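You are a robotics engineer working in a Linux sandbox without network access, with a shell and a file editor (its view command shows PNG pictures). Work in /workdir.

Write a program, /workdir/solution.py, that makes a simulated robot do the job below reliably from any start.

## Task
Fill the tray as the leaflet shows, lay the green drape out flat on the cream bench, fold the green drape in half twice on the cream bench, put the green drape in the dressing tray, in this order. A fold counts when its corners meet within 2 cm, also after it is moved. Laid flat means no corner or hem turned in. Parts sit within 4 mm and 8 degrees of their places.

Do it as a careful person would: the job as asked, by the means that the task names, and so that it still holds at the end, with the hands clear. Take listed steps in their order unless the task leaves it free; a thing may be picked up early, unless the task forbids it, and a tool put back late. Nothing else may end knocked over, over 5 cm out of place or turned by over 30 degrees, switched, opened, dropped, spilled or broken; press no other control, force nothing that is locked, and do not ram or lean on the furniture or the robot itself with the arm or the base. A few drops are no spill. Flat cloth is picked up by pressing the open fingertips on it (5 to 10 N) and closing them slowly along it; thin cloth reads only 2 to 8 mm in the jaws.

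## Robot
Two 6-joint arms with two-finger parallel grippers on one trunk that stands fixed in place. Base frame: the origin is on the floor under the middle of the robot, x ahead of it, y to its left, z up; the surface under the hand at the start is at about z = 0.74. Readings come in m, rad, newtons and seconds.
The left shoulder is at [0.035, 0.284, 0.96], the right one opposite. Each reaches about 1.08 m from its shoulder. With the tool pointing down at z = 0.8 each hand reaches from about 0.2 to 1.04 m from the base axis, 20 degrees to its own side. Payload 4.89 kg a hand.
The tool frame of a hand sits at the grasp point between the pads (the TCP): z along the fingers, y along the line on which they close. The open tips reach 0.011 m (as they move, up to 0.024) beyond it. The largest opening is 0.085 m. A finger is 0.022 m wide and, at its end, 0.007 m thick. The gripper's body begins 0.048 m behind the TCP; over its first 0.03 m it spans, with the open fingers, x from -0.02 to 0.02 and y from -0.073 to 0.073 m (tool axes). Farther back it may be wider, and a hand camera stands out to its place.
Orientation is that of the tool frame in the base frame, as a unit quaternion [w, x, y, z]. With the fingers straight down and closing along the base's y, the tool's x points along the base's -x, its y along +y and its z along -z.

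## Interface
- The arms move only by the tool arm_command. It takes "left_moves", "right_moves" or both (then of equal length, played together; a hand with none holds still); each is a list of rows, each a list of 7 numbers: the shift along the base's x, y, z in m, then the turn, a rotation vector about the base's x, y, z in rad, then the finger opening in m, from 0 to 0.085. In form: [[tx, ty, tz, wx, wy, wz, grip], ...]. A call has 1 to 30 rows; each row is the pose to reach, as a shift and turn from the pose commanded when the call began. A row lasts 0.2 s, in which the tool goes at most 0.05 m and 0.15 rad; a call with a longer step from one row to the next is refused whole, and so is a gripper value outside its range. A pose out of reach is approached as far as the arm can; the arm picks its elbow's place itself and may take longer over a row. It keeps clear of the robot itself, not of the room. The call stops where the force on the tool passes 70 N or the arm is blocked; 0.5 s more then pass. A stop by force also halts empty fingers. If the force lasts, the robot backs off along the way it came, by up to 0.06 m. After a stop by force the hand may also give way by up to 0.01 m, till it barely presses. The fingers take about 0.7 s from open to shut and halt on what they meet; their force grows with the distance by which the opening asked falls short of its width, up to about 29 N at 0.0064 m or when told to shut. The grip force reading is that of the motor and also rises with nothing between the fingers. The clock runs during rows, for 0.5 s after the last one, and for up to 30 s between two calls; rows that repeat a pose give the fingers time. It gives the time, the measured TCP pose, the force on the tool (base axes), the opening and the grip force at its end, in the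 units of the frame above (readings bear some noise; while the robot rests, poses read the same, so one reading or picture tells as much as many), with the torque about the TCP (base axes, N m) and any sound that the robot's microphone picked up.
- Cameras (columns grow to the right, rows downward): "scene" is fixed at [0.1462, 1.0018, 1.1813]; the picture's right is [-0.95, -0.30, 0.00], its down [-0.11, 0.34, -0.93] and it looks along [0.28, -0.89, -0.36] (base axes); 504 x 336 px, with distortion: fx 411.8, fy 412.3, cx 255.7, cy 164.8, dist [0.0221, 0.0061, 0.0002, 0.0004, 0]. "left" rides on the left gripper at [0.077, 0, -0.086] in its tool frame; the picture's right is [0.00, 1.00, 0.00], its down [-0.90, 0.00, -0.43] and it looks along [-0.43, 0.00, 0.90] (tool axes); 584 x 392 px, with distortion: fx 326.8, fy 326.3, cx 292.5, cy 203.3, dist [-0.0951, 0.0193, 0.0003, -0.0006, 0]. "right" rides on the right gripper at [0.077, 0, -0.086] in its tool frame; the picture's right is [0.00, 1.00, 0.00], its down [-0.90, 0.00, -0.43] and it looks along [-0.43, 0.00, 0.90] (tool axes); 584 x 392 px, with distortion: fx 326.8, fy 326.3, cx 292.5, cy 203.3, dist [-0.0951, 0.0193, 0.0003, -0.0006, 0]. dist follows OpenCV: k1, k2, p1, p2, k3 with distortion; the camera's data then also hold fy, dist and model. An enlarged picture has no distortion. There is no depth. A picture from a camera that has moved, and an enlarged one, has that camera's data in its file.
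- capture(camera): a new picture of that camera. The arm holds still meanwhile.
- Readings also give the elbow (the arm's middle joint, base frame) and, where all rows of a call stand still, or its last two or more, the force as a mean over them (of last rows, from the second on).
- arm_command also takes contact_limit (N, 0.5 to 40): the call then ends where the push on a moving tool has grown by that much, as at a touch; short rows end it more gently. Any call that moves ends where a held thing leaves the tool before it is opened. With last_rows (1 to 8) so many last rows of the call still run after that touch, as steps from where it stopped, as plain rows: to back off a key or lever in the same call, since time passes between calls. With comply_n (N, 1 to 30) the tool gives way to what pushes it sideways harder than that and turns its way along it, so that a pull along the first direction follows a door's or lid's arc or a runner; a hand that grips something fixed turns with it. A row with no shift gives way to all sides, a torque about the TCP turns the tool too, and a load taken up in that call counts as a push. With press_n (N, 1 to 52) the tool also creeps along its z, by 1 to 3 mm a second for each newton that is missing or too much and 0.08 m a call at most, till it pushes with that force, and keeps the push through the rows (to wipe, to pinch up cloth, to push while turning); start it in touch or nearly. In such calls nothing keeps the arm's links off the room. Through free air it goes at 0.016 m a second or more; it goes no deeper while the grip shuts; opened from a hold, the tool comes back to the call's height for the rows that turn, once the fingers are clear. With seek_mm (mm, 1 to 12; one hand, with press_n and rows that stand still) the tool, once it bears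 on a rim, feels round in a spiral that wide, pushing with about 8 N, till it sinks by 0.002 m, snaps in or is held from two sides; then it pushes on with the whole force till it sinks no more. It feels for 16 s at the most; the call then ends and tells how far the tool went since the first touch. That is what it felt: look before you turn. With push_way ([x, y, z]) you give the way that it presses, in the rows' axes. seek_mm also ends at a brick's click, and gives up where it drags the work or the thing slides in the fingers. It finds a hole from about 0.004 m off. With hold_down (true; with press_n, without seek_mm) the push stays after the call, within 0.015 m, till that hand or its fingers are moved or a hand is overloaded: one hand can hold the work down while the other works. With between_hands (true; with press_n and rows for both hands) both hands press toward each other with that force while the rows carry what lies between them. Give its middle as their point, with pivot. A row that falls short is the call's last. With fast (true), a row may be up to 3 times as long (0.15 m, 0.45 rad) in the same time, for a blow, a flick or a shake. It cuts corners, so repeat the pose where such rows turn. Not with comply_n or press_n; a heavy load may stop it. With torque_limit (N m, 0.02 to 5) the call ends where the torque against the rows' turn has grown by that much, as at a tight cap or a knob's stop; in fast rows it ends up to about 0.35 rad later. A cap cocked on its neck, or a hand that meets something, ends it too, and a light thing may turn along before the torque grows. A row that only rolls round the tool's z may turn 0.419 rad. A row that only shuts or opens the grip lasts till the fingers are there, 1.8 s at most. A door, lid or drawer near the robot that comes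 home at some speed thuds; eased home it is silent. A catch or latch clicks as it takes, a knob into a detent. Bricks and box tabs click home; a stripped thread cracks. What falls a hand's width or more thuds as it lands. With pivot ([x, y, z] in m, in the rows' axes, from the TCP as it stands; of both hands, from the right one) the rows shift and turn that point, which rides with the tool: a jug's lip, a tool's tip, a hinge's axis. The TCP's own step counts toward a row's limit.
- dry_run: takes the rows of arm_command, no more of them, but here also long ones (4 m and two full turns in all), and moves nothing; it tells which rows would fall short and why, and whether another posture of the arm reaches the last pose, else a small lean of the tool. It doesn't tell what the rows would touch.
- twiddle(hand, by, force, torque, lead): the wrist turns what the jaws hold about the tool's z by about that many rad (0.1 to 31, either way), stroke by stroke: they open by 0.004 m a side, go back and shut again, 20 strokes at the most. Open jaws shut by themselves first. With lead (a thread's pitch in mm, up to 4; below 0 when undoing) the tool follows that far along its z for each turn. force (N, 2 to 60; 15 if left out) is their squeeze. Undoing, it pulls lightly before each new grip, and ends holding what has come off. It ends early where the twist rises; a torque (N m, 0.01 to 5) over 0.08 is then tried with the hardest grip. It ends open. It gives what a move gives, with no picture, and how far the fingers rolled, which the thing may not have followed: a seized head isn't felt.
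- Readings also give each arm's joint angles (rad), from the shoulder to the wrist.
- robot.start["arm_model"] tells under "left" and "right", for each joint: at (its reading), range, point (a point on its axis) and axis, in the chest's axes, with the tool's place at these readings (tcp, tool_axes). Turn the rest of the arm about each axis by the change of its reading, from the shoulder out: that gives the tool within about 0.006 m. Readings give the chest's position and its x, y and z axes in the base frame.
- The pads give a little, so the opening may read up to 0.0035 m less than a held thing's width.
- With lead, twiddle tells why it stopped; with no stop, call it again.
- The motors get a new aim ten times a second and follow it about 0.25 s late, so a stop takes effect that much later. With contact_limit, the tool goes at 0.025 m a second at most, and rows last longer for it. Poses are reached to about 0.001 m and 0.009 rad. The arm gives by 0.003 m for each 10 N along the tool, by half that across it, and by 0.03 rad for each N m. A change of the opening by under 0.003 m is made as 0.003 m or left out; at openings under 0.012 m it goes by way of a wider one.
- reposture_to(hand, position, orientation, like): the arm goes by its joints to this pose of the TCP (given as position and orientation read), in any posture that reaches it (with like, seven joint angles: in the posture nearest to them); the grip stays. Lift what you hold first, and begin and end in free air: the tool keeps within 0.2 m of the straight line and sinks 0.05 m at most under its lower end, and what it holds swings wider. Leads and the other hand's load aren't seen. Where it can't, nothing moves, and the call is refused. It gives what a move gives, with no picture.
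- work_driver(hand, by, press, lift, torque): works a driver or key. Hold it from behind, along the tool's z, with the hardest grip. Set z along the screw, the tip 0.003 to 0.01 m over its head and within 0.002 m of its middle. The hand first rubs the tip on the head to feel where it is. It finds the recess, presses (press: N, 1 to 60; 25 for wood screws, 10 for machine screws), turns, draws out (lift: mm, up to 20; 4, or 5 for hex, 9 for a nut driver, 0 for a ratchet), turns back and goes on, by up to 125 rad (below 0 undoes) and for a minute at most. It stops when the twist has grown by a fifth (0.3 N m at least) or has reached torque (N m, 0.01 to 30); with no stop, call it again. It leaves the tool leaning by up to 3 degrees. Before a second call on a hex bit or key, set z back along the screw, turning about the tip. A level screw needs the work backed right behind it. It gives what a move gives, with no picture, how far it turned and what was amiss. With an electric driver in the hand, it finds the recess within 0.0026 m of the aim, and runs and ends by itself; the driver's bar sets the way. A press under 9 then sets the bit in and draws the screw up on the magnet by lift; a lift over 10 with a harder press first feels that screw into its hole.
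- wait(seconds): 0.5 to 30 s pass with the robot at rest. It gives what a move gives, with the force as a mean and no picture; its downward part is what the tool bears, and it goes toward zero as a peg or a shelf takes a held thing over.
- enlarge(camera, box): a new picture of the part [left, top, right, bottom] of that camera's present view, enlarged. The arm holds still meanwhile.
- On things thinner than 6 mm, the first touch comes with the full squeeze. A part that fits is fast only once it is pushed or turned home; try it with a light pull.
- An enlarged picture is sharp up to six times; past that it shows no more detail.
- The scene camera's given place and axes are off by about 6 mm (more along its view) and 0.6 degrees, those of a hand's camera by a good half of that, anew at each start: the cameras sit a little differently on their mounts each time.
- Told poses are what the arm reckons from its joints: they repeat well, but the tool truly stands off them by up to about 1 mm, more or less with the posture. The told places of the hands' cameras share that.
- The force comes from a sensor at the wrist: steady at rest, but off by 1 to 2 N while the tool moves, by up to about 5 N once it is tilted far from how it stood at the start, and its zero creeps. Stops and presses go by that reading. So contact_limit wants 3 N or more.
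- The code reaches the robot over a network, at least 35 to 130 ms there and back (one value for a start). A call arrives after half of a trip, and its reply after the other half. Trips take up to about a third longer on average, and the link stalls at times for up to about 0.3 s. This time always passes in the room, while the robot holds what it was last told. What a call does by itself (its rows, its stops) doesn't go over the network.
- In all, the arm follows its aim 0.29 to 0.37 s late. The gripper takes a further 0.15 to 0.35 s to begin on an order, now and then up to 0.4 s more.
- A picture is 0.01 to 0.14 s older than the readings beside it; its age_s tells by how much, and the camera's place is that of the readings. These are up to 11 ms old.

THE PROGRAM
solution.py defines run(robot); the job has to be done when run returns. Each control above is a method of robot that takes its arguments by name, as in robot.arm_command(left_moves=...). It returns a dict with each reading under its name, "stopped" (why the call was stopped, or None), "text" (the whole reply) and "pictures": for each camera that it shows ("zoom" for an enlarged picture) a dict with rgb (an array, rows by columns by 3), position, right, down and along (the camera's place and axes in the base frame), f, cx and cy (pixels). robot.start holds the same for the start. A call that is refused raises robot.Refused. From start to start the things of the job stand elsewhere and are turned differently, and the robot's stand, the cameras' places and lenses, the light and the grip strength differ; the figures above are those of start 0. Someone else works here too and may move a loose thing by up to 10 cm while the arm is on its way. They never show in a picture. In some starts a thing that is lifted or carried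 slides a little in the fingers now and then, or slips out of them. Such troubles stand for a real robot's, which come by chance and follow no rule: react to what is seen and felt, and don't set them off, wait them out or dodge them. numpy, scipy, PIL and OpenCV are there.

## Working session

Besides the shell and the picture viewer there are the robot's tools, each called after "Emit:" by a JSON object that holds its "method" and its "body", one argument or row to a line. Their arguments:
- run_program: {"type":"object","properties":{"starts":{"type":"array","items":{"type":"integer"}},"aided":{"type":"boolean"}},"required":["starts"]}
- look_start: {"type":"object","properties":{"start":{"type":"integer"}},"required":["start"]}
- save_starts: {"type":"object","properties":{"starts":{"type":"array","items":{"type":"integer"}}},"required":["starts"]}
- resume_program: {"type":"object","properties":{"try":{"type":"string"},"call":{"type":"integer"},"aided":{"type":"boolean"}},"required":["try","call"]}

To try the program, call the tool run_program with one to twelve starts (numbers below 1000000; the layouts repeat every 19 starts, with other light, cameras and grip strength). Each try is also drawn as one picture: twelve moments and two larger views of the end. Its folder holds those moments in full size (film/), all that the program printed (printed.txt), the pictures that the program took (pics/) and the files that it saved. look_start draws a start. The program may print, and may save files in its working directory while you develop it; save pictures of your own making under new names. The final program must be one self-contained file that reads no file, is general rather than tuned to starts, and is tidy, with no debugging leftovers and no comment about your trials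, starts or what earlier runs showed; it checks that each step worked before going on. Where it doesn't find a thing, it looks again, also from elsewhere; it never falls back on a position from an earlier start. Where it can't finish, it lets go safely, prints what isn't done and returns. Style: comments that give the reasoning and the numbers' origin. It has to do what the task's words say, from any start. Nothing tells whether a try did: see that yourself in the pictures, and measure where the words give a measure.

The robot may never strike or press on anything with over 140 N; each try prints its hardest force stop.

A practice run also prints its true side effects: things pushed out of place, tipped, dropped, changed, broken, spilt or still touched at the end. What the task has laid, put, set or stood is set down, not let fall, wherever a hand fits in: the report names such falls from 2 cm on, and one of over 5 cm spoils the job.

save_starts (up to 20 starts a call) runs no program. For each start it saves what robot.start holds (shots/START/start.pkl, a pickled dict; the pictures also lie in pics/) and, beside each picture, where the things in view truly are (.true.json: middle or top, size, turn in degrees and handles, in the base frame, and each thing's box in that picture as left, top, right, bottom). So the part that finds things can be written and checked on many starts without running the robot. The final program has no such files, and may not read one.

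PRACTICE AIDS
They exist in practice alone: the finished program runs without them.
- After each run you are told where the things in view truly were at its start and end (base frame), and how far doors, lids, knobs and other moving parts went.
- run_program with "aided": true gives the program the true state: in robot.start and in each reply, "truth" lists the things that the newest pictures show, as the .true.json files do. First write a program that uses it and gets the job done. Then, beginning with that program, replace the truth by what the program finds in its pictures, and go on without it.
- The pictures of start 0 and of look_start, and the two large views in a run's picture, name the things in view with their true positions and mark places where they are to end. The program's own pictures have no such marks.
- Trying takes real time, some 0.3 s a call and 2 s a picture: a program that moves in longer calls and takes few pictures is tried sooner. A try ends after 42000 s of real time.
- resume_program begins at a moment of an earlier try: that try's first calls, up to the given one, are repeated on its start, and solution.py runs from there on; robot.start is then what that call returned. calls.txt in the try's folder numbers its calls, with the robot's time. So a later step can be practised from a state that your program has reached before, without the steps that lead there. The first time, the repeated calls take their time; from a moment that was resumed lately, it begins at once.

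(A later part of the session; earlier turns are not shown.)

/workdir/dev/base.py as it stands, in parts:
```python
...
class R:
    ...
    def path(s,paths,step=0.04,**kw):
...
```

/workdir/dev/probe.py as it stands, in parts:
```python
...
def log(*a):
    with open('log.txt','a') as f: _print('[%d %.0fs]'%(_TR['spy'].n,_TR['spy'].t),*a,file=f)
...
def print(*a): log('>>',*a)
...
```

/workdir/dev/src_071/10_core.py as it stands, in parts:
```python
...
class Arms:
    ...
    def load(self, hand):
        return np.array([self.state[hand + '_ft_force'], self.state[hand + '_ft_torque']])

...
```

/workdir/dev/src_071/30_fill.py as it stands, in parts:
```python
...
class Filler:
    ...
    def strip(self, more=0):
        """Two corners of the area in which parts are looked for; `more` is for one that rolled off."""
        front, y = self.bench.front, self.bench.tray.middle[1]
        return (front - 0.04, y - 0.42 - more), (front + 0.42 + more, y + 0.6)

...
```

View /workdir/out/gap.png

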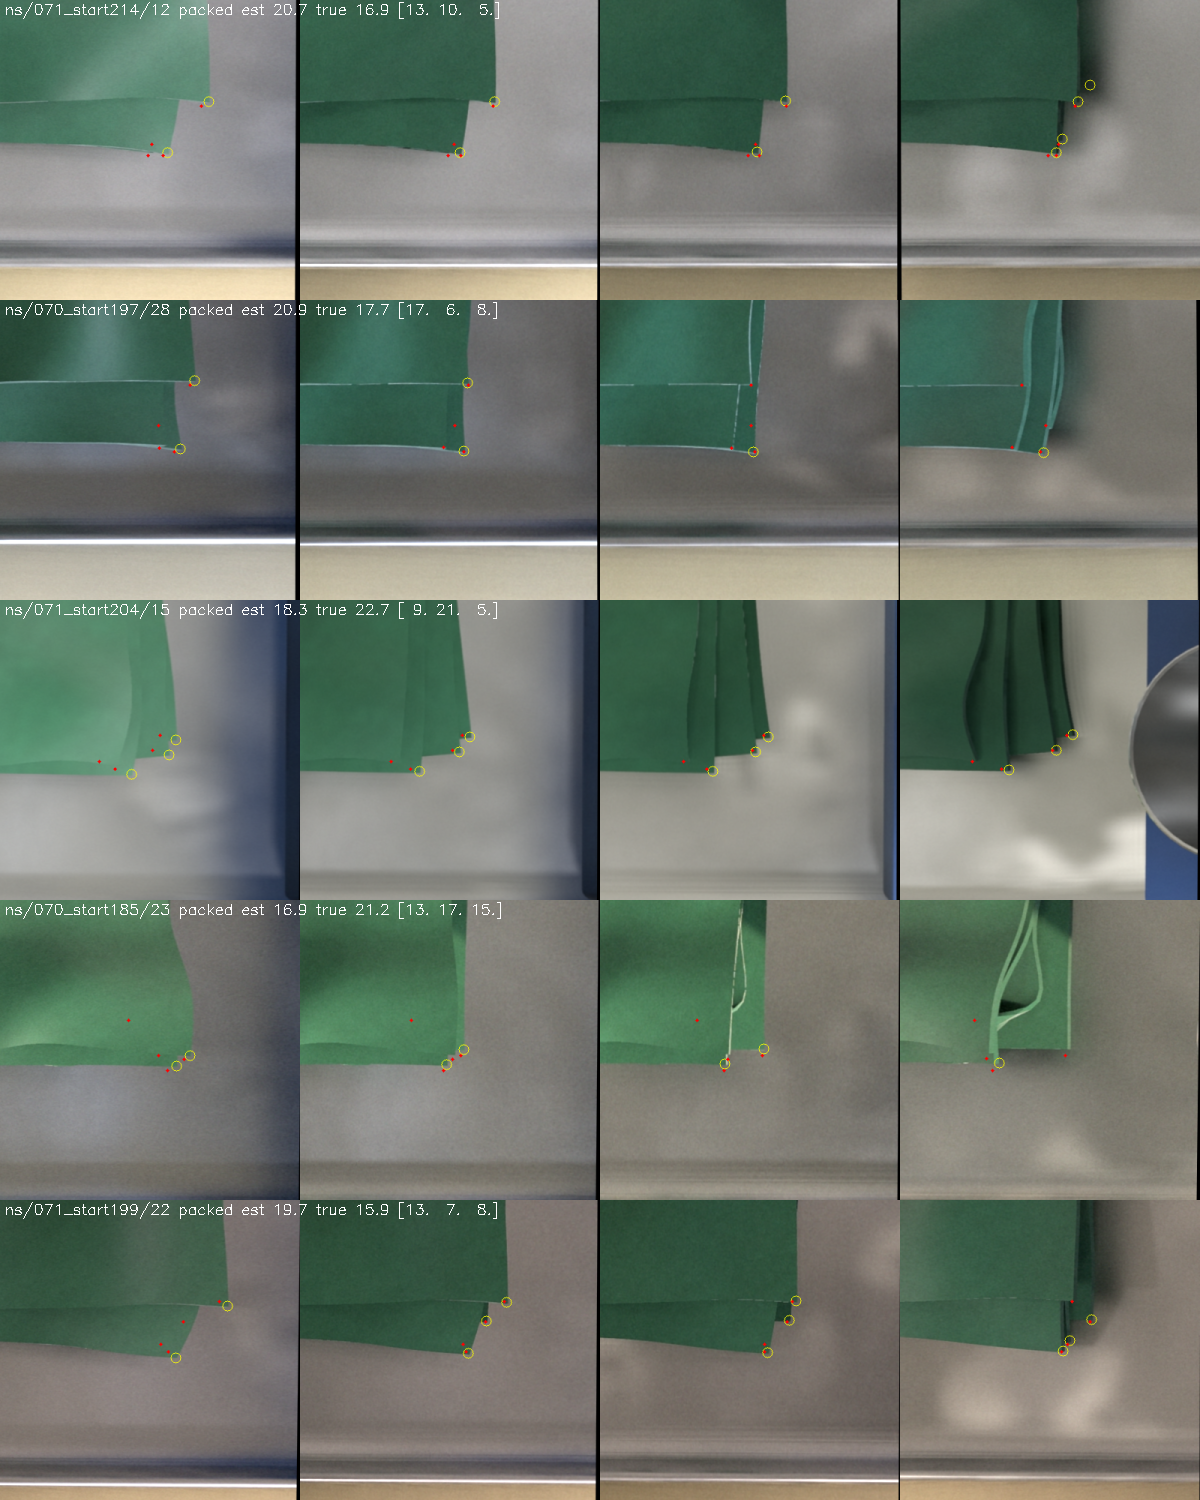

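```bash
cd /workdir; cat > dev/t45.py <<'EOF'
import pickle,numpy as np,re,itertools
R=pickle.load(open('/workdir/out/gaps.pkl','rb'))
tw=lambda a:np.array([np.cos(np.radians(a)),np.sin(np.radians(a))])
def D(P): P=np.array(P); return np.linalg.norm(P[:,None]-P[None],axis=-1).max()
R=[r for r in R if D(r['oc'])<.06]
for r in R:
    a,b,c=r['f'].split(':')
    m=re.search(r'VIEW %d \w+ area \S+ sides (\[.*?\]) flaw (\d+)'%int(c),open(f'/workdir/runs/{a}_start{b}/log.txt').read())
    r['sides']=eval(m[1]) if m else [195]*4; r['T']=D(r['oc'])*1000
def est(r,dx=.002,confirm=0,pairs=((0,1),(2,3)),hmin=-9,hmax=9,show=False,last=True):
    V=r['V']; sl=[v[2] for v in V]
    S=[s[:,0] for p,s,_ in V]; tips=[p[np.argmax(p@tw(225))][0] for p,s,_ in V]
    X=list(tips)
    for k,s in enumerate(S):
        others=np.concatenate([S[j] for j in range(4) if j!=k]+[tips])
        for x in s:
            if not confirm or (k<3 and confirm==1) or (k==0 and confirm==2) or np.abs(others-x).min()<.0012: X.append(x)
    def at(k,x):
        p=V[k][0]; return p[p[:,0]<max(x+dx,p[:,0].min()+dx),1].min() if last=='upto' else p[abs(p[:,0]-x-dx)<.0005,1].min(initial=9)
    P=[]
    for x in X:
        y=[at(k,x) for k in range(4)]
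        if max(y)>8: continue
        for a,b in pairs:
            h=np.clip((y[a]-y[b])/(sl[a]-sl[b]),hmin,hmax); k=b if b<3 else a; P.append((x,y[k]-sl[k]*h,h))
    if show: print(np.round((np.array(P)-[P[0][0],P[0][1],0])*1000,1))
    return D(P)*1000 if P else 99
if __name__=='__main__':
  T=np.array([r['T'] for r in R]); big=np.array([max(r['sides'])>=209 for r in R]); pk=np.array([r['stage']=='packed' for r in R])
  print('big',[(r['f'],round(r['T'])) for r,b in zip(R,big) if b])
  out=[]
  for dx,confirm,pairs,hmin,last in itertools.product((.001,.0015,.002,.003),(0,1,2,3),(((0,1),(2,3)),((0,1),(1,2),(2,3)),((0,2),(2,3)),((0,1),(1,2)),((0,2),)),(-9,-.001,0),(True,'upto')):
    e=np.array([est(r,dx,confirm,pairs,hmin,last=last) for r in R]); e2=np.where(big,99,e); thr=e2[T>=20].min(); d=(e-T)[(T>12)&(T<25)&~big]
    out.append(((e2[T<20]<thr-.3).sum(),(e2[(T<20)&pk]<thr-.3).sum(),round(thr,1),round(np.median(d),1),round(d.std(),1),round(np.median(abs(d-np.median(d))),2),dx,confirm,pairs,hmin,last))
  print((T<20).sum(),((T<20)&pk).sum())
  for o in sorted(out,key=lambda o:(-o[0]-o[1],o[4]))[:14]: print(o)
  print()
  for o in sorted(out,key=lambda o:o[4])[:8]: print(o)
EOF
time python3 dev/t45.py
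```

```text
big [('068:170:25', 19), ('071:199:09', 22), ('071:204:15', 23)]
79 21
(np.int64(75), np.int64(19), np.float64(20.0), np.float64(-0.7), np.float64(3.2), np.float64(2.01), 0.0015, 1, ((0, 2), (2, 3)), 0, True)
(np.int64(75), np.int64(19), np.float64(20.0), np.float64(-0.7), np.float64(3.2), np.float64(2.01), 0.0015, 2, ((0, 2), (2, 3)), 0, True)
(np.int64(75), np.int64(19), np.float64(20.0), np.float64(-1.1), np.float64(3.2), np.float64(2.2), 0.0015, 3, ((0, 2), (2, 3)), 0, True)
(np.int64(75), np.int64(19), np.float64(19.6), np.float64(-0.7), np.float64(3.2), np.float64(2.25), 0.002, 1, ((0, 2), (2, 3)), 0, True)
(np.int64(75), np.int64(19), np.float64(19.6), np.float64(-0.7), np.float64(3.2), np.float64(2.25), 0.002, 2, ((0, 2), (2, 3)), 0, True)
(np.int64(75), np.int64(19), np.float64(20.2), np.float64(-0.5), np.float64(3.3), np.float64(2.32), 0.002, 1, ((0, 2), (2, 3)), -0.001, 'upto')
(np.int64(75), np.int64(19), np.float64(20.0), np.float64(-1.0), np.float64(3.3), np.float64(2.23), 0.002, 1, ((0, 2), (2, 3)), 0, 'upto')
(np.int64(75), np.int64(19), np.float64(20.2), np.float64(-0.5), np.float64(3.3), np.float64(2.32), 0.002, 2, ((0, 2), (2, 3)), -0.001, 'upto')
(np.int64(75), np.int64(19), np.float64(20.0), np.float64(-1.0), np.float64(3.3), np.float64(2.23), 0.002, 2, ((0, 2), (2, 3)), 0, 'upto')
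(np.int64(75), np.int64(19), np.float64(20.2), np.float64(-1.1), np.float64(3.3), np.float64(2.4), 0.002, 3, ((0, 2), (2, 3)), -0.001, 'upto')
(np.int64(75), np.int64(19), np.float64(19.6), np.float64(-1.0), np.float64(3.3), np.float64(2.37), 0.002, 3, ((0, 2), (2, 3)), 0, True)
(np.int64(75), np.int64(19), np.float64(20.0), np.float64(-1.5), np.float64(3.3), np.float64(2.49), 0.002, 3, ((0, 2), (2, 3)), 0, 'upto')
(np.int64(75), np.int64(19), np.float64(20.6), np.float64(0.2), np.float64(3.6), np.float64(2.02), 0.001, 1, ((0, 2), (2, 3)), -9, 'upto')
(np.int64(75), np.int64(19), np.float64(20.6), np.float64(0.2), np.float64(3.6), np.float64(2.02), 0.001, 2, ((0, 2), (2, 3)), -9, 'upto')

(np.int64(74), np.int64(19), np.float64(20.3), np.float64(-0.0), np.float64(3.1), np.float64(2.11), 0.001, 1, ((0, 2), (2, 3)), -0.001, 'upto')
(np.int64(70), np.int64(18), np.float64(19.4), np.float64(-0.3), np.float64(3.1), np.float64(2.06), 0.001, 1, ((0, 2), (2, 3)), 0, 'upto')
(np.int64(74), np.int64(19), np.float64(20.3), np.float64(-0.0), np.float64(3.1), np.float64(2.11), 0.001, 2, ((0, 2), (2, 3)), -0.001, 'upto')
(np.int64(70), np.int64(18), np.float64(19.4), np.float64(-0.3), np.float64(3.1), np.float64(2.06), 0.001, 2, ((0, 2), (2, 3)), 0, 'upto')
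(np.int64(69), np.int64(18), np.float64(19.2), np.float64(-0.7), np.float64(3.1), np.float64(2.24), 0.0015, 1, ((0, 2), (2, 3)), 0, 'upto')
(np.int64(69), np.int64(18), np.float64(19.2), np.float64(-0.7), np.float64(3.1), np.float64(2.24), 0.0015, 2, ((0, 2), (2, 3)), 0, 'upto')
(np.int64(73), np.int64(18), np.float64(20.1), np.float64(-0.3), np.float64(3.2), np.float64(1.88), 0.001, 1, ((0, 2), (2, 3)), -0.001, True)
(np.int64(70), np.int64(18), np.float64(19.2), np.float64(-0.7), np.float64(3.2), np.float64(2.0), 0.001, 1, ((0, 2), (2, 3)), 0, True)
real	0m37.143s
user	0m36.340s
sys	0m0.031s
```

```bash
cd /workdir; cat > dev/t46.py <<'EOF'
exec(open('/workdir/dev/t45.py').read().split("if __name__")[0])
def new(r,use=(0,2,3),dx=.002,drop3=True,hmin=0):
    V=[r['V'][k] for k in use]; left,above,right=[r['V'][k] for k in (0,2,3)]
    X=[p[np.argmax(p@tw(225))][0] for p,s,_ in V]+[x for p,s,_ in (V[:-1] if drop3 else V) for x in s[:,0]]
    rm=lambda v,x:v[0][v[0][:,0]<max(x,v[0][:,0].min())+dx,1].min()
    P=[]
    for x in X:
        for side in (left,right):
            h=max(hmin,(rm(side,x)-rm(above,x))/(side[2]-above[2])); P.append((x,rm(above,x)-above[2]*h,h))
    return D(P)*1000
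for r in sorted(R,key=lambda r:r['T']):
    e=[est(r,.0015,1,((0,2),(2,3)),0),est(r,.002,1,((0,2),(2,3)),0,last='upto'),new(r),new(r,drop3=False),new(r,use=(0,1,2,3)),new(r,dx=.0015),new(r,hmin=-.001)]
    if r['T']>17 or max(e)>17.5: print(r['f'].ljust(11),r['stage'][0],'%.1f'%r['T'],np.round(e,1),max(r['sides']))
EOF
python3 dev/t46.py
```

```text
071:212:14  q 15.4 [19.6  7.   7.   7.   7.  18.9  7.6] 204
071:206:25  p 15.5 [17.6 17.6 17.4 17.4 17.6 17.4 17.4] 204
071:199:22  p 15.9 [18.  17.9 17.9 17.9 17.9 17.9 17.9] 201
071:202:12  q 16.1 [19.  19.  19.  19.  19.  19.1 19. ] 200
071:198:11  q 16.4 [19.  19.  18.6 19.  18.6 18.7 19. ] 199
071:214:12  p 16.9 [16.9 16.9 16.9 20.4 16.9 16.9 16.9] 204
070:182:12  q 17.3 [13.2 13.3 13.1 13.3 13.1 13.1 13.6] 200
071:205:16  p 17.3 [18.4 18.4 18.3 18.3 18.4 18.3 18.8] 201
070:197:28  p 17.7 [20.6 20.6 20.5 20.6 20.5 20.5 20.8] 201
070:182:14  q 18.4 [14.1 14.1 13.7 14.1 13.7 13.8 14.2] 202
071:210:12  q 18.5 [19.3 19.3 19.3 19.3 19.3 19.3 19.5] 201
070:182:13  q 18.7 [13.9 13.9 13.7 13.9 13.7 13.7 14. ] 202
070:181:15  q 18.9 [16.9 16.9 16.7 16.9 16.7 18.  17.1] 194
068:170:25  p 19.0 [26.  26.  26.  26.  26.  20.2 26.7] 209
071:206:16  q 19.2 [18.6 18.6 18.6 18.6 18.6 18.9 18.7] 206
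071:199:08  q 19.3 [12.8 12.9 12.8 12.9 12.8 14.5 12.8] 202
070:197:16  p 19.7 [19.3 19.3 19.3 19.3 19.3 19.4 19.8] 207
071:205:23  q 19.7 [21.  21.1 20.8 20.9 21.1 19.7 21.2] 196
071:198:10  q 19.7 [19.8 19.7 19.7 19.7 19.7 19.7 20. ] 197
070:184:11  q 20.2 [20.3 20.3 20.3 20.3 20.3 20.4 20.4] 199
068:160:16  q 20.7 [21.4 21.4 20.9 21.3 21.4 20.9 21.1] 197
070:185:23  p 21.2 [20.1 20.1 17.9 20.1 17.9 19.2 18.7] 204
071:198:19  p 21.4 [22.1 22.2 22.1 35.4 22.1 22.1 22.1] 206
071:210:11  q 21.6 [22.2 22.2 22.  22.2 22.2 22.1 22.5] 201
071:199:09  p 21.6 [23.9 22.6 22.6 39.8 22.6 23.8 22.9] 212
068:160:21  q 21.7 [20.  20.  19.9 20.  20.  19.9 20. ] 196
071:204:15  p 22.7 [18.8 18.8 18.8 18.8 18.8 18.8 19.1] 211
071:205:24  q 23.0 [23.3 23.3 23.3 23.3 23.3 23.3 23.6] 202
068:161:14  q 23.3 [23.  22.9 22.9 25.9 22.9 23.  23.5] 200
071:210:10  q 23.5 [22.1 22.1 21.9 22.1 21.9 21.9 22.3] 203
071:202:13  q 24.2 [24.1 24.1 23.9 24.1 23.9 24.1 24.1] 207
068:178:12  p 29.1 [26.9 26.8 26.4 26.8 26.4 26.5 26.4] 206
071:206:15  q 29.3 [29.4 29.4 29.1 29.3 29.4 29.2 29.3] 203
068:174:16  q 32.5 [31.5 31.5 30.7 31.5 30.7 30.6 30.7] 206
```

```bash
cd /workdir; cat > dev/t47.py <<'EOF'
import glob,re,numpy as np
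rows=[];pairs=[]
for d in sorted(glob.glob('/workdir/runs/06[68]_*')+glob.glob('/workdir/runs/07[01]_*')):
    V=[];curl=None
    for l in open(d+'/log.txt'):
        m=re.search(r"VIEW (\d+) (\w+) area ([\d.]+) sides (\[.*?\]) flaw (\d+) shear ([-\d.]+)(?:.*dist', (\[.*?\]))?",l)
        if m: V.append(dict(n=int(m[1]),st=m[2],a=float(m[3]),sides=eval(m[4]),fl=int(m[5]),s=float(m[6]),d=eval(m[7]) if m[7] else None,ev=''))
        elif V and 'CURL' in l: V[-1]['curl']=l.split('CURL')[1].strip().replace(' true ','/')
        elif V and '>>' in l: V[-1]['ev']+=l.split('>>')[1].strip()[:6]
    for i,v in enumerate(V[:-1]):
        w=V[i+1]
        if v['st']==w['st']=='open' and min(v['a'],w['a'])>.94 and max(v['fl'],w['fl'])<12 and not v['ev']: pairs.append((v['s'],w['s']))
        if v['st']=='open' and w['st']=='halved':
            q=V[i+2] if i+2<len(V) else None
            rows.append((v['s'],d[14:17]+':'+d[-3:],v['fl'],v.get('curl'),'h',w['s'],w['d'] and w['d'][:2],w['ev'],q and q['st'][0],q and q['st']=='quartered' and q['d'] and q['d'][-1]))
for r in sorted(rows,key=lambda r:r[0]):
    if 'FORCED' not in r[7] and r[8]!='m': print(*r)
p=np.array(pairs); print(len(p),np.polyfit(p[:,0],p[:,1],1),p.mean(0),p.std(0),np.percentile(p[:,1],[10,25,50,75,90]))
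EOF
python3 dev/t47.py
```

```text
-4.8 066:157 8 None h -1.2 [16, 16]  k False
-4.7 066:149 9 None h 0.8 [7, 11] Trying h False
-4.3 070:194 8 6.5/1.0 h -2.7 [5, 9]  q 8
-4.2 070:197 8 8.1/4.0 h -0.3 [4, 7]  q 11
-3.8 071:214 8 5.5/1.0 h -1.7 [4, 7]  q 10
-3.4 070:185 9 6.5/1.0 h -3.9 [4, 12]  q 15
-3.2 066:158 6 None h -2.8 [4, 6]  q 13
-2.3 066:148 9 None h -4.2 [4, 15]  q 20
-2.0 070:186 8 4.8/1.0 h -1.0 [5, 8]  q 14
-2.0 071:206 7 1.2/1.0 h -2.0 [3, 5] Trying h False
-2.0 071:208 11 5.8/1.0 h -0.0 [3, 5]  q 16
-1.9 068:168 7 9.1/4.0 h -3.3 [5, 7] Trying h False
-1.9 068:170 6 5.7/1.0 h -3.3 [9, 10]  q 15
-1.8 071:214 6 6.4/1.0 h -0.3 [5, 5]  q 15
-1.7 071:205 6 6.7/1.0 h -0.4 [2, 3]  q 13
-1.6 066:152 8 None h -3.6 [7, 7]  q 12
-1.6 066:159 9 None h 3.1 [2, 20]  q 98
-1.5 070:184 8 2.3/1.0 h -2.1 [4, 5]  q 11
-1.5 070:186 8 8.6/2.0 h -1.9 [4, 4] Trying h False
-1.5 070:194 9 6.6/1.0 h -2.3 [4, 8] Trying h False
-1.4 066:154 7 None h -0.7 [5, 6]  q 10
-1.4 066:155 8 None h -0.9 [4, 12]  k False
-1.4 070:184 9 6.8/1.0 h -3.1 [2, 4]  q 20
-1.3 066:155 7 None h -1.0 [7, 14]  q 22
-0.9 068:163 6 5.4/1.0 h -2.2 [5, 6]  q 8
-0.8 066:156 7 None h -3.2 [3, 6]  q 11
-0.4 070:188 8 4.3/2.0 h -3.2 [3, 10]  q 9
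-0.3 070:190 7 9.1/1.0 h -2.1 [3, 4]  q 12
-0.2 070:182 7 9.5/5.0 h 2.6 [8, 12]  q 17
-0.1 070:185 8 9.7/3.0 h -0.4 [5, 5]  q 11
0.2 070:186 8 6.5/1.0 h -1.9 [8, 11] Trying h False
0.2 070:192 9 4.2/2.0 h -1.3 [2, 4]  q 15
0.3 066:151 7 None h -3.2 [9, 11]  k False
0.5 071:199 8 4.1/1.0 h -1.9 [7, 9]  q 13
0.5 071:202 8 3.5/3.0 h -2.8 [6, 7]  q 15
0.5 071:204 8 2.3/1.0 h -3.5 [6, 6]  q 11
0.6 068:161 7 6.8/5.0 h -2.5 [4, 7]  q 23
0.6 071:210 7 8.0/2.0 h -1.1 [2, 6]  q 23
0.9 070:197 9 7.9/4.0 h -0.2 [4, 5]  q 13
1.0 071:198 7 7.6/4.0 h -2.5 [3, 6]  q 13
1.0 071:212 7 3.3/1.0 h -2.5 [4, 4]  q 13
1.1 068:178 10 0.8/1.0 h -0.5 [2, 5]  q 9
1.1 070:196 10 1.6/1.0 h 1.1 [7, 10]  q 12
1.3 070:181 7 8.1/1.0 h -1.7 [4, 4]  q 18
1.3 070:182 8 3.3/1.0 h -0.4 [3, 5]  q 14
1.5 066:154 7 None h -0.8 [2, 10]  q 14
2.1 071:205 8 11.4/5.0 h 1.3 [6, 9]  q 19
2.1 071:206 8 0.2/1.0 h -1.6 [5, 5]  q 11
2.5 066:153 9 None h -4.3 [10, 11] Trying h False
2.5 068:160 10 2.9/1.0 h 3.9 [9, 15]  q 21
2.7 066:149 9 None h -0.1 [5, 7] Trying k False
2.8 068:177 9 5.7/6.0 h -0.2 [7, 16]  q 16
2.9 068:160 8 2.9/1.0 h -1.5 [1, 9]  q 20
3.5 066:150 7 None h -1.8 [4, 7]  q 14
3.9 066:151 7 None h -0.0 [6, 8]  q 18
5.1 068:178 8 0.2/1.0 h -1.9 [2, 6]  q 128
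7.0 068:174 10 6.8/2.0 h 1.3 [6, 17]  q 32
74 [-0.52325756  3.87263324] [3.41351351 2.08648649] [4.7058711  4.27476329] [-3.41  -0.625  1.95   4.675  7.4  ]
```

```bash
cd /workdir; grep -H -B4 -A2 'STOP' runs/07[01]_*/log.txt | grep -v 'left the tool' | grep -B4 -A2 'STOP' | grep -v '   press\|not possible\| dry ' | cut -c6-260 | head -90
```

```text
070_start185/log.txt-[67 110s] lowered 0.1
070_start185/log.txt-[71 114s] seated spirit vial True [(0.87, 0, None), (0.73, 21, 180), (0.68, 16, 12)] ([0.1, 0.4], 0.783, 0)
070_start185/log.txt-[78 127s] picked suture tube err [0.9, -1.6] 0.0251 yaw 90.0
070_start185/log.txt-[82 134s] lowered 15.5
070_start185/log.txt:[83 137s] STOP stopped in row 3 (right hand): it sank and bears again, or is held from two sides; the commanded pose is now t 0.0851 0.0251
070_start185/log.txt-[87 141s] seated suture tube True [(0.85, 0, None), (0.76, 27, 180)] ([0.3, 0.4], 0.782, 0)
070_start185/log.txt-[90 147s] VIEW 1 heap area 0.24 sides [240, 186, 224, 179] flaw 65 shear -14.7 ('open', 0.24, 'dist', [86, 112, 126, 147, 180, 258])

070_start186/log.txt-[273 488s] SHORT ['right hand out of reach, approached as far as the arm can: row 7 (row 7: the arm would meet the other arm; short by 0.006 m and 0.0 rad)']
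070_start186/log.txt-[274 489s] >> Trying again: an arm cannot get there
070_start186/log.txt-[276 493s] SHORT ['right hand out of reach, approached as far as the arm can: row 6 (row 6: the arm would meet the other arm; short by 0.003 m and 0.0 rad)']
070_start186/log.txt-[277 495s] >> Trying again: an arm cannot get there
070_start186/log.txt:[278 496s] STOP stopped in row 2 (left hand): the force on the tool passed its limit at 70 N (the readings are from after the  0.0048 0.0044
070_start186/log.txt-[278 496s] >> Trying again: the arm was stopped: stopped in row 2 (left hand): the force on the tool passed its limit at 70 N (the readings are from after the stop) (hand on the other arm); the commanded pose is now the measured one
070_start186/log.txt-[286 513s] VIEW 10 heap area 0.18 sides [246, 96, 267, 158] flaw 49 shear 49.2 ('open', 0.18, 'dist', [6, 23, 45, 50, 66, 72])

070_start190/log.txt-[82 126s] lowered -0.7
070_start190/log.txt-[86 130s] seated spirit vial True [(0.87, 1, None), (0.72, 27, 186), (0.65, 18, 12)] ([0.7, 0.6], 0.783, 0)
070_start190/log.txt-[93 143s] picked suture tube err [0.4, -0.4] 0.0253 yaw 0.0
070_start190/log.txt-[97 150s] lowered 16.1
070_start190/log.txt:[98 153s] STOP stopped in row 3 (right hand): it sank and bears again, or is held from two sides; the commanded pose is now t 0.0853 0.0253
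070_start190/log.txt-[102 157s] seated suture tube True [(0.86, 1, None), (0.75, 28, 180)] ([1.0, 0.8], 0.782, 0)
070_start190/log.txt-[105 162s] VIEW 1 heap area 0.22 sides [194, 217, 164, 215] flaw 59 shear -43.7 ('open', 0.22, 'dist', [74, 115, 142, 160, 164, 275])

070_start195/log.txt-[164 283s] >> Trying again: the fingers did not take the cloth as they should
070_start195/log.txt-[170 292s] VIEW 5 kite area 0.45 sides [169, 482, 168, 476] flaw 65 shear 0.0 ('open', 0.47, 'dist', [7, 226, 229, 291, 295, 520])
070_start195/log.txt-[182 316s] pinch kite {'left': (2.4, 21, [-11.0, -5.0]), 'right': (2.9, 21, [11.0, 5.0])}
070_start195/log.txt:[186 331s] STOP stopped in row 30 (right hand): the force on the tool passed its limit at 70 N (the readings are from after th 0.0024 0.0024
070_start195/log.txt-[186 331s] >> Trying again: the arm was stopped: stopped in row 30 (right hand): the force on the tool passed its limit at 70 N (the readings are from after the stop) (hand on the other arm); the commanded pose is now the measured one
070_start195/log.txt-[194 350s] VIEW 6 heap area 0.21 sides [211, 158, 209, 175] flaw 30 shear 37.9 ('open', 0.21, 'dist', [34, 91, 125, 140, 148, 170])

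070_start195/log.txt-[487 955s] >> Trying again: the fingers did not take the cloth as they should
070_start195/log.txt-[493 965s] VIEW 18 kite area 0.30 sides [147, 471, 113, 473] flaw 58 shear -4.2 ('open', 0.32, 'dist', [127, 175, 211, 298, 374, 508])
070_start195/log.txt-[511 994s] pinch kite {'left': (4.3, 13, [-12.0, -1.0]), 'right': (2.4, 13, [12.0, 2.0])}
070_start195/log.txt:[515 1008s] STOP stopped in row 30 (right hand): the force on the tool passed its limit at 111 N (the readings are from after t 0.0036 0.0024
070_start195/log.txt-[515 1008s] >> Trying again: the arm was stopped: stopped in row 30 (right hand): the force on the tool passed its limit at 111 N (the readings are from after the stop) (hand on the other arm); the commanded pose is now the measured o
070_start195/log.txt-[523 1028s] VIEW 19 heap area 0.15 sides [171, 138, 172, 136] flaw 25 shear 40.6 ('open', 0.14, 'dist', [42, 101, 134, 135, 152, 193])

071_start205/log.txt:[758 1449s] STOP stopped in row 14 (left hand): the arm was blocked (arm near the other arm); the commanded pose is now the mea 0.0465 0.0465
071_start205/log.txt-[758 1449s] >> Trying again: the arm was stopped: stopped in row 14 (left hand): the arm was blocked (arm near the other arm); the commanded pose is now the measured one
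071_start205/log.txt-[763 1460s] seated first gallipot True [(0.91, 3, None)] ([-1.4, -0.1], 0.764, 0)

071_start214/log.txt-[689 1343s] clearance 149.4 131.0
071_start214/log.txt-[698 1363s] VIEW 25 kite area 0.29 sides [136, 338, 127, 401] flaw 36 shear 10.3 ('open', 0.3, 'dist', [54, 84, 172, 226, 245, 297])
071_start214/log.txt-[712 1386s] pinch kite {'left': (1.7, -20, [-11.0, 4.0]), 'right': (2.7, -20, [12.0, -3.0])}
071_start214/log.txt:[721 1408s] STOP stopped in row 5 (left hand): the force on the tool passed its limit at 102 N (the readings are from after the 0.0508 0.0536
071_start214/log.txt-[721 1408s] >> Trying again: the arm was stopped: stopped in row 5 (left hand): the force on the tool passed its limit at 102 N (the readings are from after the stop); the commanded pose is now the measured one
071_start214/log.txt-[726 1418s] VIEW 26 open area 0.32 sides [184, 314, 156, 345] flaw 44 shear -6.0 ('open', 0.33, 'dist', [106, 151, 178, 184, 287, 339])
```

```bash
cd /workdir; sed -n 710,727p runs/071_start214/calls.txt; ls runs/071_start214; ls runs/071_start214/pics | tail -12; grep -A14 'VIEW 15 packed' runs/071_start212/log.txt | cut -c1-330; grep -B3 -A3 'STOP' runs/071_start205/log.txt | cut -c1-300; grep -B8 'SHORT' runs/070_start190/log.txt | cut -c1-250 | tail -9
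```

```text
710 1378.4 s arm_command
711 1385.5 s arm_command
712 1386.4 s arm_command
713 1391.7 s arm_command
714 1393.2 s wait
715 1394.9 s arm_command
716 1401.8 s arm_command
717 1402.9 s arm_command
718 1405.0 s arm_command
719 1406.1 s arm_command
720 1407.0 s arm_command
721 1408.5 s arm_command
722 1412.5 s arm_command
723 1415.7 s arm_command
724 1415.8 s capture
725 1417.6 s arm_command
726 1417.8 s capture
727 1418.4 s dry_run
calls.txt
curl08.pkl
curl21.pkl
film
film.png
log.txt
mismatch10.pkl
mismatch11.pkl
mismatch12.pkl
mismatch23.pkl
mismatch24.pkl
pics
printed.txt
solution.py
top01.pkl
top01_89.png
top02.pkl
top02_98.png
top03.pkl
top03_112.png
top04.pkl
top04_125.png
top05.pkl
top05_146.png
top06.pkl
top06_175.png
top07.pkl
top07_196.png
top08.pkl
top08_215.png
top09.pkl
top09_237.png
top10.pkl
top10_261.png
top11.pkl
top11_292.png
top12.pkl
top12_328.png
top13.pkl
top13_362.png
top14.pkl
top14_389.png
top15.pkl
top15_410.png
top16.pkl
top16_436.png
top17.pkl
top17_463.png
top18.pkl
top18_493.png
top19.pkl
top19_521.png
top20.pkl
top20_548.png
top21.pkl
top21_571.png
top22.pkl
top22_602.png
top23.pkl
top23_626.png
top24.pkl
top24_660.png
top25.pkl
top25_698.png
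top26.pkl
top26_726.png
807_right.json
807_right.png
809_right.json
809_right.png
811_right.json
811_right.png
813_right.json
813_right.png
815_right.json
815_right.png
817_right.json
817_right.png
[469 896s] VIEW 15 packed area 0.26 sides [197, 192, 196, 216] flaw 17 shear 2.5 ('open', 0.26, 'dist', [6, 17, 17, 21, 21, 23])
[489 925s] pinch heap {'left': (0.0, 47, [3.0, -3.0])}
[489 925s]    press [[('l', 6.0, 30.5, 42.1)], [('l', 5.4, 30.5, 42.1)], [('l', 5.5, 30.9, 42.1)], [('l', 6.3, 31.0, 42.3)], [('l', 5.8, 31.5, 42.3)], [('l', 6.7, 31.9, 42.3)], [('l', 5.9, 32.0, 0.0)]]
[492 930s] >> Trying again: the fingers did not take the cloth as they should
[494 931s] SHORT ['right hand out of reach, approached as far as the arm can: row 1 (row 1: the arm would meet the other arm; short by 0.008 m and 0.0 rad)']
[495 932s] >> Trying again: an arm cannot get there
[496 933s] SHORT ['right hand out of reach, approached as far as the arm can: row 1 (row 1: the arm would meet the other arm; short by 0.033 m and 0.0 rad)']
[497 934s] >> Trying again: an arm cannot get there
[498 935s] SHORT ['right hand out of reach, approached as far as the arm can: row 2 (row 2: the arm would meet the other arm; short by 0.039 m and 0.0 rad)']
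[499 936s] >> Trying again: an arm cannot get there
[500 938s] SHORT ['right hand out of reach, approached as far as the arm can: row 3 (row 3: the arm would meet the other arm; short by 0.042 m and 0.0 rad)']
[501 939s] >> Trying again: an arm cannot get there
[502 940s] SHORT ['right hand out of reach, approached as far as the arm can: row 4 (row 4: the arm would meet the other arm; short by 0.041 m and 0.0 rad)']
[502 940s] Traceback (most recent call last):
  File "solution.py", line 1709, in run
[231 423s]    press [[('l', 15.0, 21.1, 50.1), ('r', 15.3, 21.9, 48.9)], [('l', 13.9, 25.8, 3.3), ('r', 13.9, 26.8, 2.7)]]
[237 437s] >> mended
[241 445s] VIEW 8 halved area 0.50 sides [190, 388, 200, 386] flaw 8 shear -6.0 ('open', 0.51, 'dist', [14, 21, 388, 391, 391, 394])
[248 456s] STOP stopped in row 3 (left hand): the held thing left the tool; the commanded pose is now the measured one 0.0381 0.0465
[250 462s] pinch halved {'left': (3.3, 0, [-12.0, -0.0])}
[250 462s]    press [[('l', 12.3, 24.5, 46.5)], [('l', 2.2, 25.9, 38.1)], [('l', 9.2, 28.8, 3.3)]]
[251 465s] pinch halved {'left': (2.4, 0, [-12.0, -0.0])}
--
[446 843s] TRACK pack hung [[0.628, -0.163, 0.796], [0.61, -0.164, 0.82], [0.616, -0.157, 0.802], [0.627, -0.159, 0.799]] [11.1, 5.1] [[0.6163, 0.0026, 0.9667], [0.616, -0.1306, 0.966]]
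[453 859s] VIEW 16 packed area 0.26 sides [199, 195, 198, 201] flaw 5 shear 5.7 ('open', 0.26, 'dist', [2, 5, 7, 15, 17, 17])
[468 872s] GAP 19.2 true (17.3, [16.0, 6.0, 7.0])
[474 886s] STOP stopped in row 11 (left hand): the held thing left the tool; the commanded pose is now the measured one 0.0048 0.0852
[476 888s] pinch heap {'left': (2.1, 49, [1.0, -0.0])}
[476 888s]    press [[('l', 6.3, 29.9, 42.3)], [('l', 1.5, 32.6, 4.8)], [('l', 6.4, 31.9, 2.1)]]
[480 902s] clearance 17.1 9.0
--
[755 1444s]   not possible {'right': [0.71, 0.25, 0.76, -111.93, 2.99, 7.42], 'left': [0.9, 0.13, 0.76, -93.16, -0.0, -0.0]}
[756 1444s] dry left hand would fall short: row 4, 5 (row 4: the arm would meet the other arm; short by 0.013 m and 0.07 rad; another posture of t
[756 1444s]   not possible {'right': [0.7, 0.27, 0.76, 38.32, 8.63, 6.82], 'left': [0.89, 0.13, 0.76, -150.57, -0.0, -0.0]}
[758 1449s] STOP stopped in row 14 (left hand): the arm was blocked (arm near the other arm); the commanded pose is now the mea 0.0465 0.0465
[758 1449s] >> Trying again: the arm was stopped: stopped in row 14 (left hand): the arm was blocked (arm near the other arm); the commanded pose is now the measured one
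[763 1460s] seated first gallipot True [(0.91, 3, None)] ([-1.4, -0.1], 0.764, 0)
[765 1461s] seated second gallipot True [(0.9, 2, None), (0.47, 58, None), (0.41, 29, 84)] ([-1.4, -0.1], 0.764, 0)
[279 440s] dry left hand would fall short: row 3 (row 3: the arm would meet the other arm; short by 0.005 m and 0.0 rad; another posture of the a
[279 440s]   not possible {'right': [0.51, 0.16, 0.77, -1.47, 23.99, -0.62], 'left': [0.77, -0.02, 0.76, -39.46, 0.0, -0.0]}
[280 440s] dry left hand would fall short: row 7 (row 7: the arm would meet the other arm; short by 0.038 m and 0.122 rad; another posture of the
[280 440s]   not possible {'right': [0.56, 0.09, 0.76, -133.43, -0.0, -0.0], 'left': [0.77, -0.03, 0.76, -85.06, 0.0, -0.0]}
[281 440s] dry left hand would fall short: row 7 (row 7: the arm would meet the other arm; short by 0.038 m and 0.122 rad; another posture of the
[281 440s]   not possible {'right': [0.56, 0.09, 0.76, -133.43, -0.0, -0.0], 'left': [0.77, -0.02, 0.76, -39.46, 0.0, -0.0]}
[282 440s] dry left hand would fall short: row 3 (row 3: the arm would meet the other arm; short by 0.051 m and 0.0 rad; another posture of the a
[282 440s]   not possible {'right': [0.56, 0.12, 0.76, 43.63, 0.0, 0.0], 'left': [0.77, -0.03, 0.76, -85.06, 0.0, -0.0]}
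[284 446s] SHORT ['right hand out of reach, approached as far as the arm can: row 12 (row 12: the arm would meet the other arm; short by 0.015 m and 0.017 rad)']
```

```bash
cd /workdir; python3 - <<'EOF'
import cv2,numpy as np,glob,json,os
d='runs/071_start214/'
P=sorted(glob.glob(d+'pics/*.png'))
print([os.path.basename(p) for p in P[-32:]])
EOF
sed -n 696,712p runs/071_start214/calls.txt | tr '\n' ';'; python3 dev/mont.py 2>&1 | tail -2; head -20 dev/mont.py
```

```text
['698_right.png', '699_zoom.png', '701_right.png', '703_left.png', '704_right.png', '713_left.png', '721_right.png', '723_right.png', '726_right.png', '727_zoom.png', '729_right.png', '730_zoom.png', '732_right.png', '733_zoom.png', '735_right.png', '736_zoom.png', '739_left.png', '750_right.png', '758_left.png', '760_left.png', '763_right.png', '764_left.png', '786_left.png', '788_left.png', '792_left.png', '800_right.png', '807_right.png', '809_right.png', '811_right.png', '813_right.png', '815_right.png', '817_right.png']
696 1361.4 s capture;697 1363.1 s arm_command;698 1363.2 s capture;699 1363.8 s dry_run;700 1367.9 s arm_command;701 1368.0 s capture;702 1368.2 s capture;703 1370.5 s arm_command;704 1372.2 s arm_command;705 1373.1 s arm_command;706 1374.2 s arm_command;707 1375.3 s arm_command;708 1376.4 s arm_command;709 1377.3 s arm_command;710 1378.4 s arm_command;711 1385.5 s arm_command;712 1386.4 s arm_command;                      ~~~~~~~~^^^
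IndexError: list index out of range
import sys, cv2, numpy as np
def mont(files, out, cols=3, scale=1.0, labels=None):
    ims=[cv2.imread(f) if isinstance(f,str) else f for f in files]
    h=max(i.shape[0] for i in ims); w=max(i.shape[1] for i in ims)
    rows=(len(ims)+cols-1)//cols
    M=np.zeros((rows*h,cols*w,3),np.uint8)
    for k,i in enumerate(ims):
        i=i.copy()
        lab=labels[k] if labels else (files[k][-32:] if isinstance(files[k],str) else str(k))
        cv2.putText(i,lab,(3,14),0,0.45,(0,0,0),3); cv2.putText(i,lab,(3,14),0,0.45,(255,255,255),1)
        M[k//cols*h:k//cols*h+i.shape[0],k%cols*w:k%cols*w+i.shape[1]]=i
    if scale!=1: M=cv2.resize(M,None,fx=scale,fy=scale,interpolation=cv2.INTER_AREA if scale<1 else cv2.INTER_CUBIC)
    cv2.imwrite(out,M)
if __name__=='__main__':
    mont(sys.argv[4:],sys.argv[1],int(sys.argv[2]),float(sys.argv[3]))
```

```bash
cd /workdir; d=runs/071_start214/pics; python3 dev/mont.py out/m.png 2 0.9 $d/760_left.png $d/763_right.png $d/764_left.png $d/788_left.png; python3 -c "
import json
for n in ('763_right','764_left'): j=json.load(open('$d/'+n+'.json')); print(n,j['position'],j['along'])"; grep 'pinch kite' runs/071_start214/log.txt | cut -c1-150
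```

```text
763_right [0.623, 0.2207, 0.8821] [0.5723, -0.2074, -0.7935]
764_left [0.8001, 0.2868, 0.9143] [0.2137, -0.085, -0.9732]
[164 285s] pinch kite {'left': (2.3, 10, [-12.0, -3.0]), 'right': (2.3, 10, [12.0, 2.0])}
[378 721s] pinch kite {'left': (3.2, -15, [-12.0, 3.0]), 'right': (2.3, -16, [12.0, -5.0])}
[427 834s] pinch kite {'left': (0.0, -65, [8.0, -23.0]), 'right': (2.7, 44, [17.0, 17.0])}
[452 877s] pinch kite {'left': (6.3, -3, [-12.0, 2.0]), 'right': (6.7, -3, [12.0, 1.0])}
[510 986s] pinch kite {'left': (3.2, -69, [8.0, -23.0]), 'right': (2.1, 44, [17.0, 17.0])}
[712 1386s] pinch kite {'left': (1.7, -20, [-11.0, 4.0]), 'right': (2.7, -20, [12.0, -3.0])}
```

View /workdir/out/m.png

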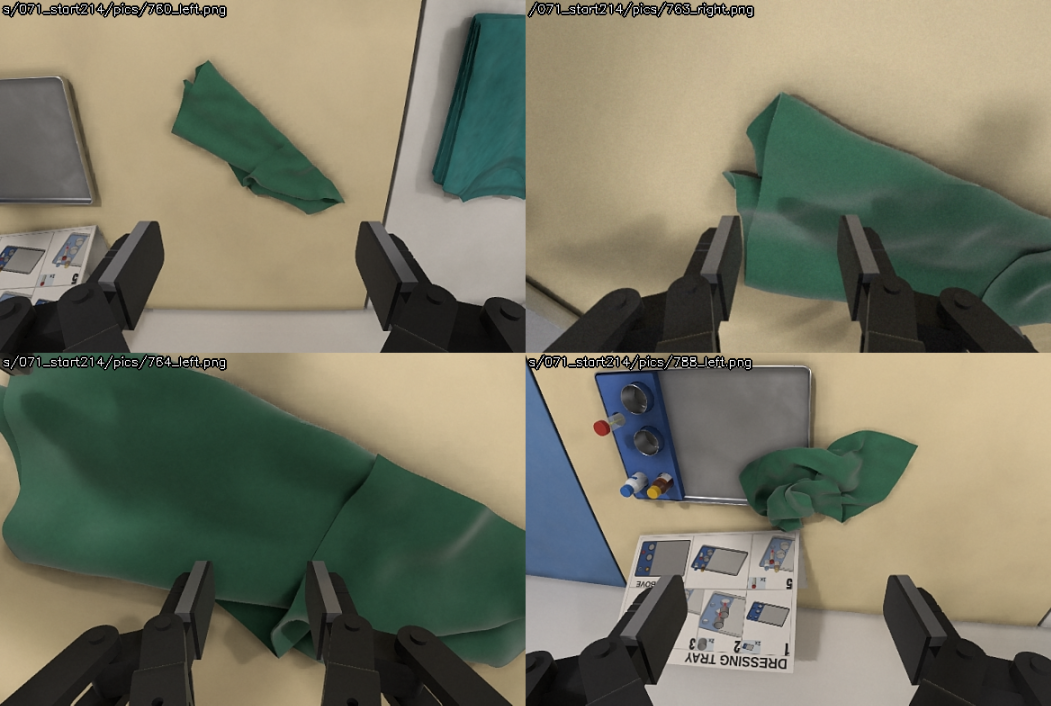

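```bash
cd /workdir; grep -A40 'Traceback' runs/071_start212/log.txt | grep -v '^ *\^\|^ *~' | cut -c1-330 | tail -22; sed -n 488,505p runs/071_start212/calls.txt | tr '\n' ';'; grep -m1 '\] tray' runs/071_start212/log.txt; python3 dev/mont.py out/m.png 2 1 start0/pics/000_scene.png runs/071_start212/film/$(ls runs/071_start212/film | tail -3 | head -1); ls runs/071_start212/film
```

```text
    outline = self.view()
  File "solution.py", line 1686, in g
    r=f(self,*a,**k)
  File "solution.py", line 1092, in view
    self.bench.park('left' if in_tray else 'right')
  File "solution.py", line 600, in park
    self.arms.go(hand, *aside, pose((0.5, y), 1.05, grip=OPEN))
  File "solution.py", line 245, in go
    return self.move({hand: poses}, **options)
  File "solution.py", line 215, in move
    self._step_back(paths)
  File "solution.py", line 241, in _step_back
    self.state = self.robot.arm_command(**self._relative(hands, back), fast=True)
  File "solution.py", line 1695, in g
    o=f(**a); s.n+=1; s.t=o.get('time',s.t)
    return self._answer()
Refused: row 1 steps farther than a row can; nothing moved

[502 940s] END t 940.2 real 6047
488 924.3 s arm_command;489 925.2 s arm_command;490 926.2 s arm_command;491 928.4 s arm_command;492 929.5 s arm_command;493 930.4 s arm_command;494 931.4 s arm_command;495 932.3 s arm_command;496 933.3 s arm_command;497 934.2 s arm_command;498 935.4 s arm_command;499 936.3 s arm_command;500 937.7 s arm_command;501 938.7 s arm_command;502 940.2 s arm_command;[11 18s] tray [ 0.6731 -0.2757] -0.35 front 0.4 mount [ 0.18 -0.15 -0.23] [-0.6, -1.7, -2.5]
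00_0s.png
01_39s.png
02_66s.png
03_103s.png
04_150s.png
05_218s.png
06_277s.png
07_393s.png
08_564s.png
09_741s.png
10_823s.png
11_940s.png
```

View /workdir/out/m.png

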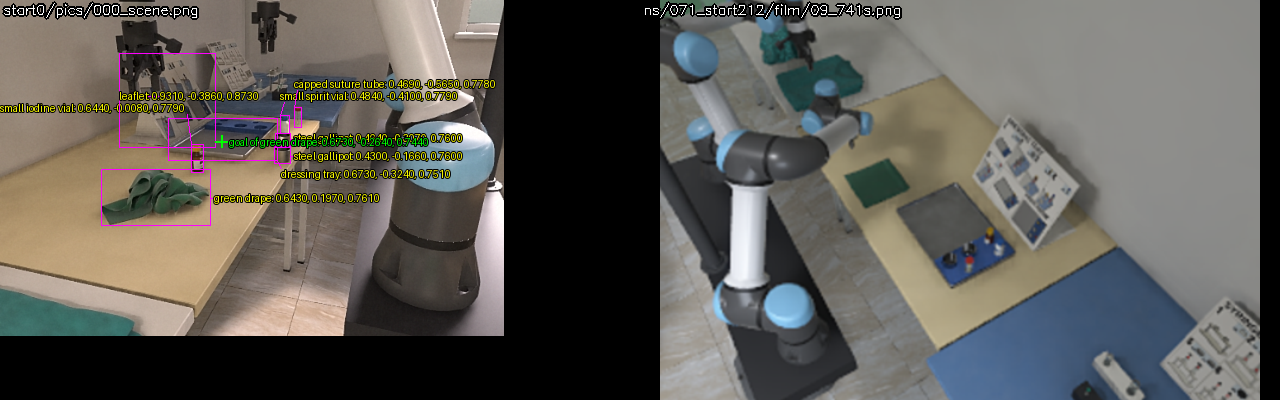

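```bash
cd /workdir; grep -rh 'out of reach' runs/0[01]*/printed.txt runs/02*/printed.txt runs/*/log.txt 2>/dev/null | cut -c1-330 | sed 's/[0-9.]\+/N/g' | sort | uniq -c | sort -rn | head -12
```

```text
     12 [N Ns] SHORT ['right hand out of reach, approached as far as the arm can: row N (row N: the arm would meet the other arm; short by N m and N rad)']
      2 [N Ns] SHORT ['left hand out of reach, approached as far as the arm can: row N (row N: the arm would meet the other arm; short by N m and N rad)']
      2 [N Ns] SHORT ['left hand out of reach, approached as far as the arm can: row N (row N: the arm would meet the other arm; short by N m and N rad)', 'right hand out of reach, approached as far as the arm can: row N (row N: the arm would meet the other arm; short by N m and N rad)']
      2 [N Ns] SHORT ["right hand out of reach, approached as far as the arm can: row N (row N: the arm would meet the robot's body; short by N m and N rad)"]
      2 SHORT right N ['left hand out of reach, approached as far as the arm can: row N (row N: joint N at its end (N is at the shoulder); short by N m and N rad)']
      2 SHORT left N ['left hand out of reach, approached as far as the arm can: row N (row N: joint N at its end (N is at the shoulder); short by N m and N rad)']
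      1 [N Ns] SHORT ['right hand out of reach, approached as far as the arm can: row N (row N: joint N at its end (N is at the shoulder); short by N m and N rad)']
      1 [N Ns] SHORT ["left hand out of reach, approached as far as the arm can: row N (row N: the arm would meet the robot's body; short by N m and N rad)"]
      1 RuntimeError: ('SHORT', 'left', npNfloatN(N), ["left hand out of reach, approached as far as the arm can: row N (row N: the arm would meet the robot's body; short by N m and N rad)"])
```

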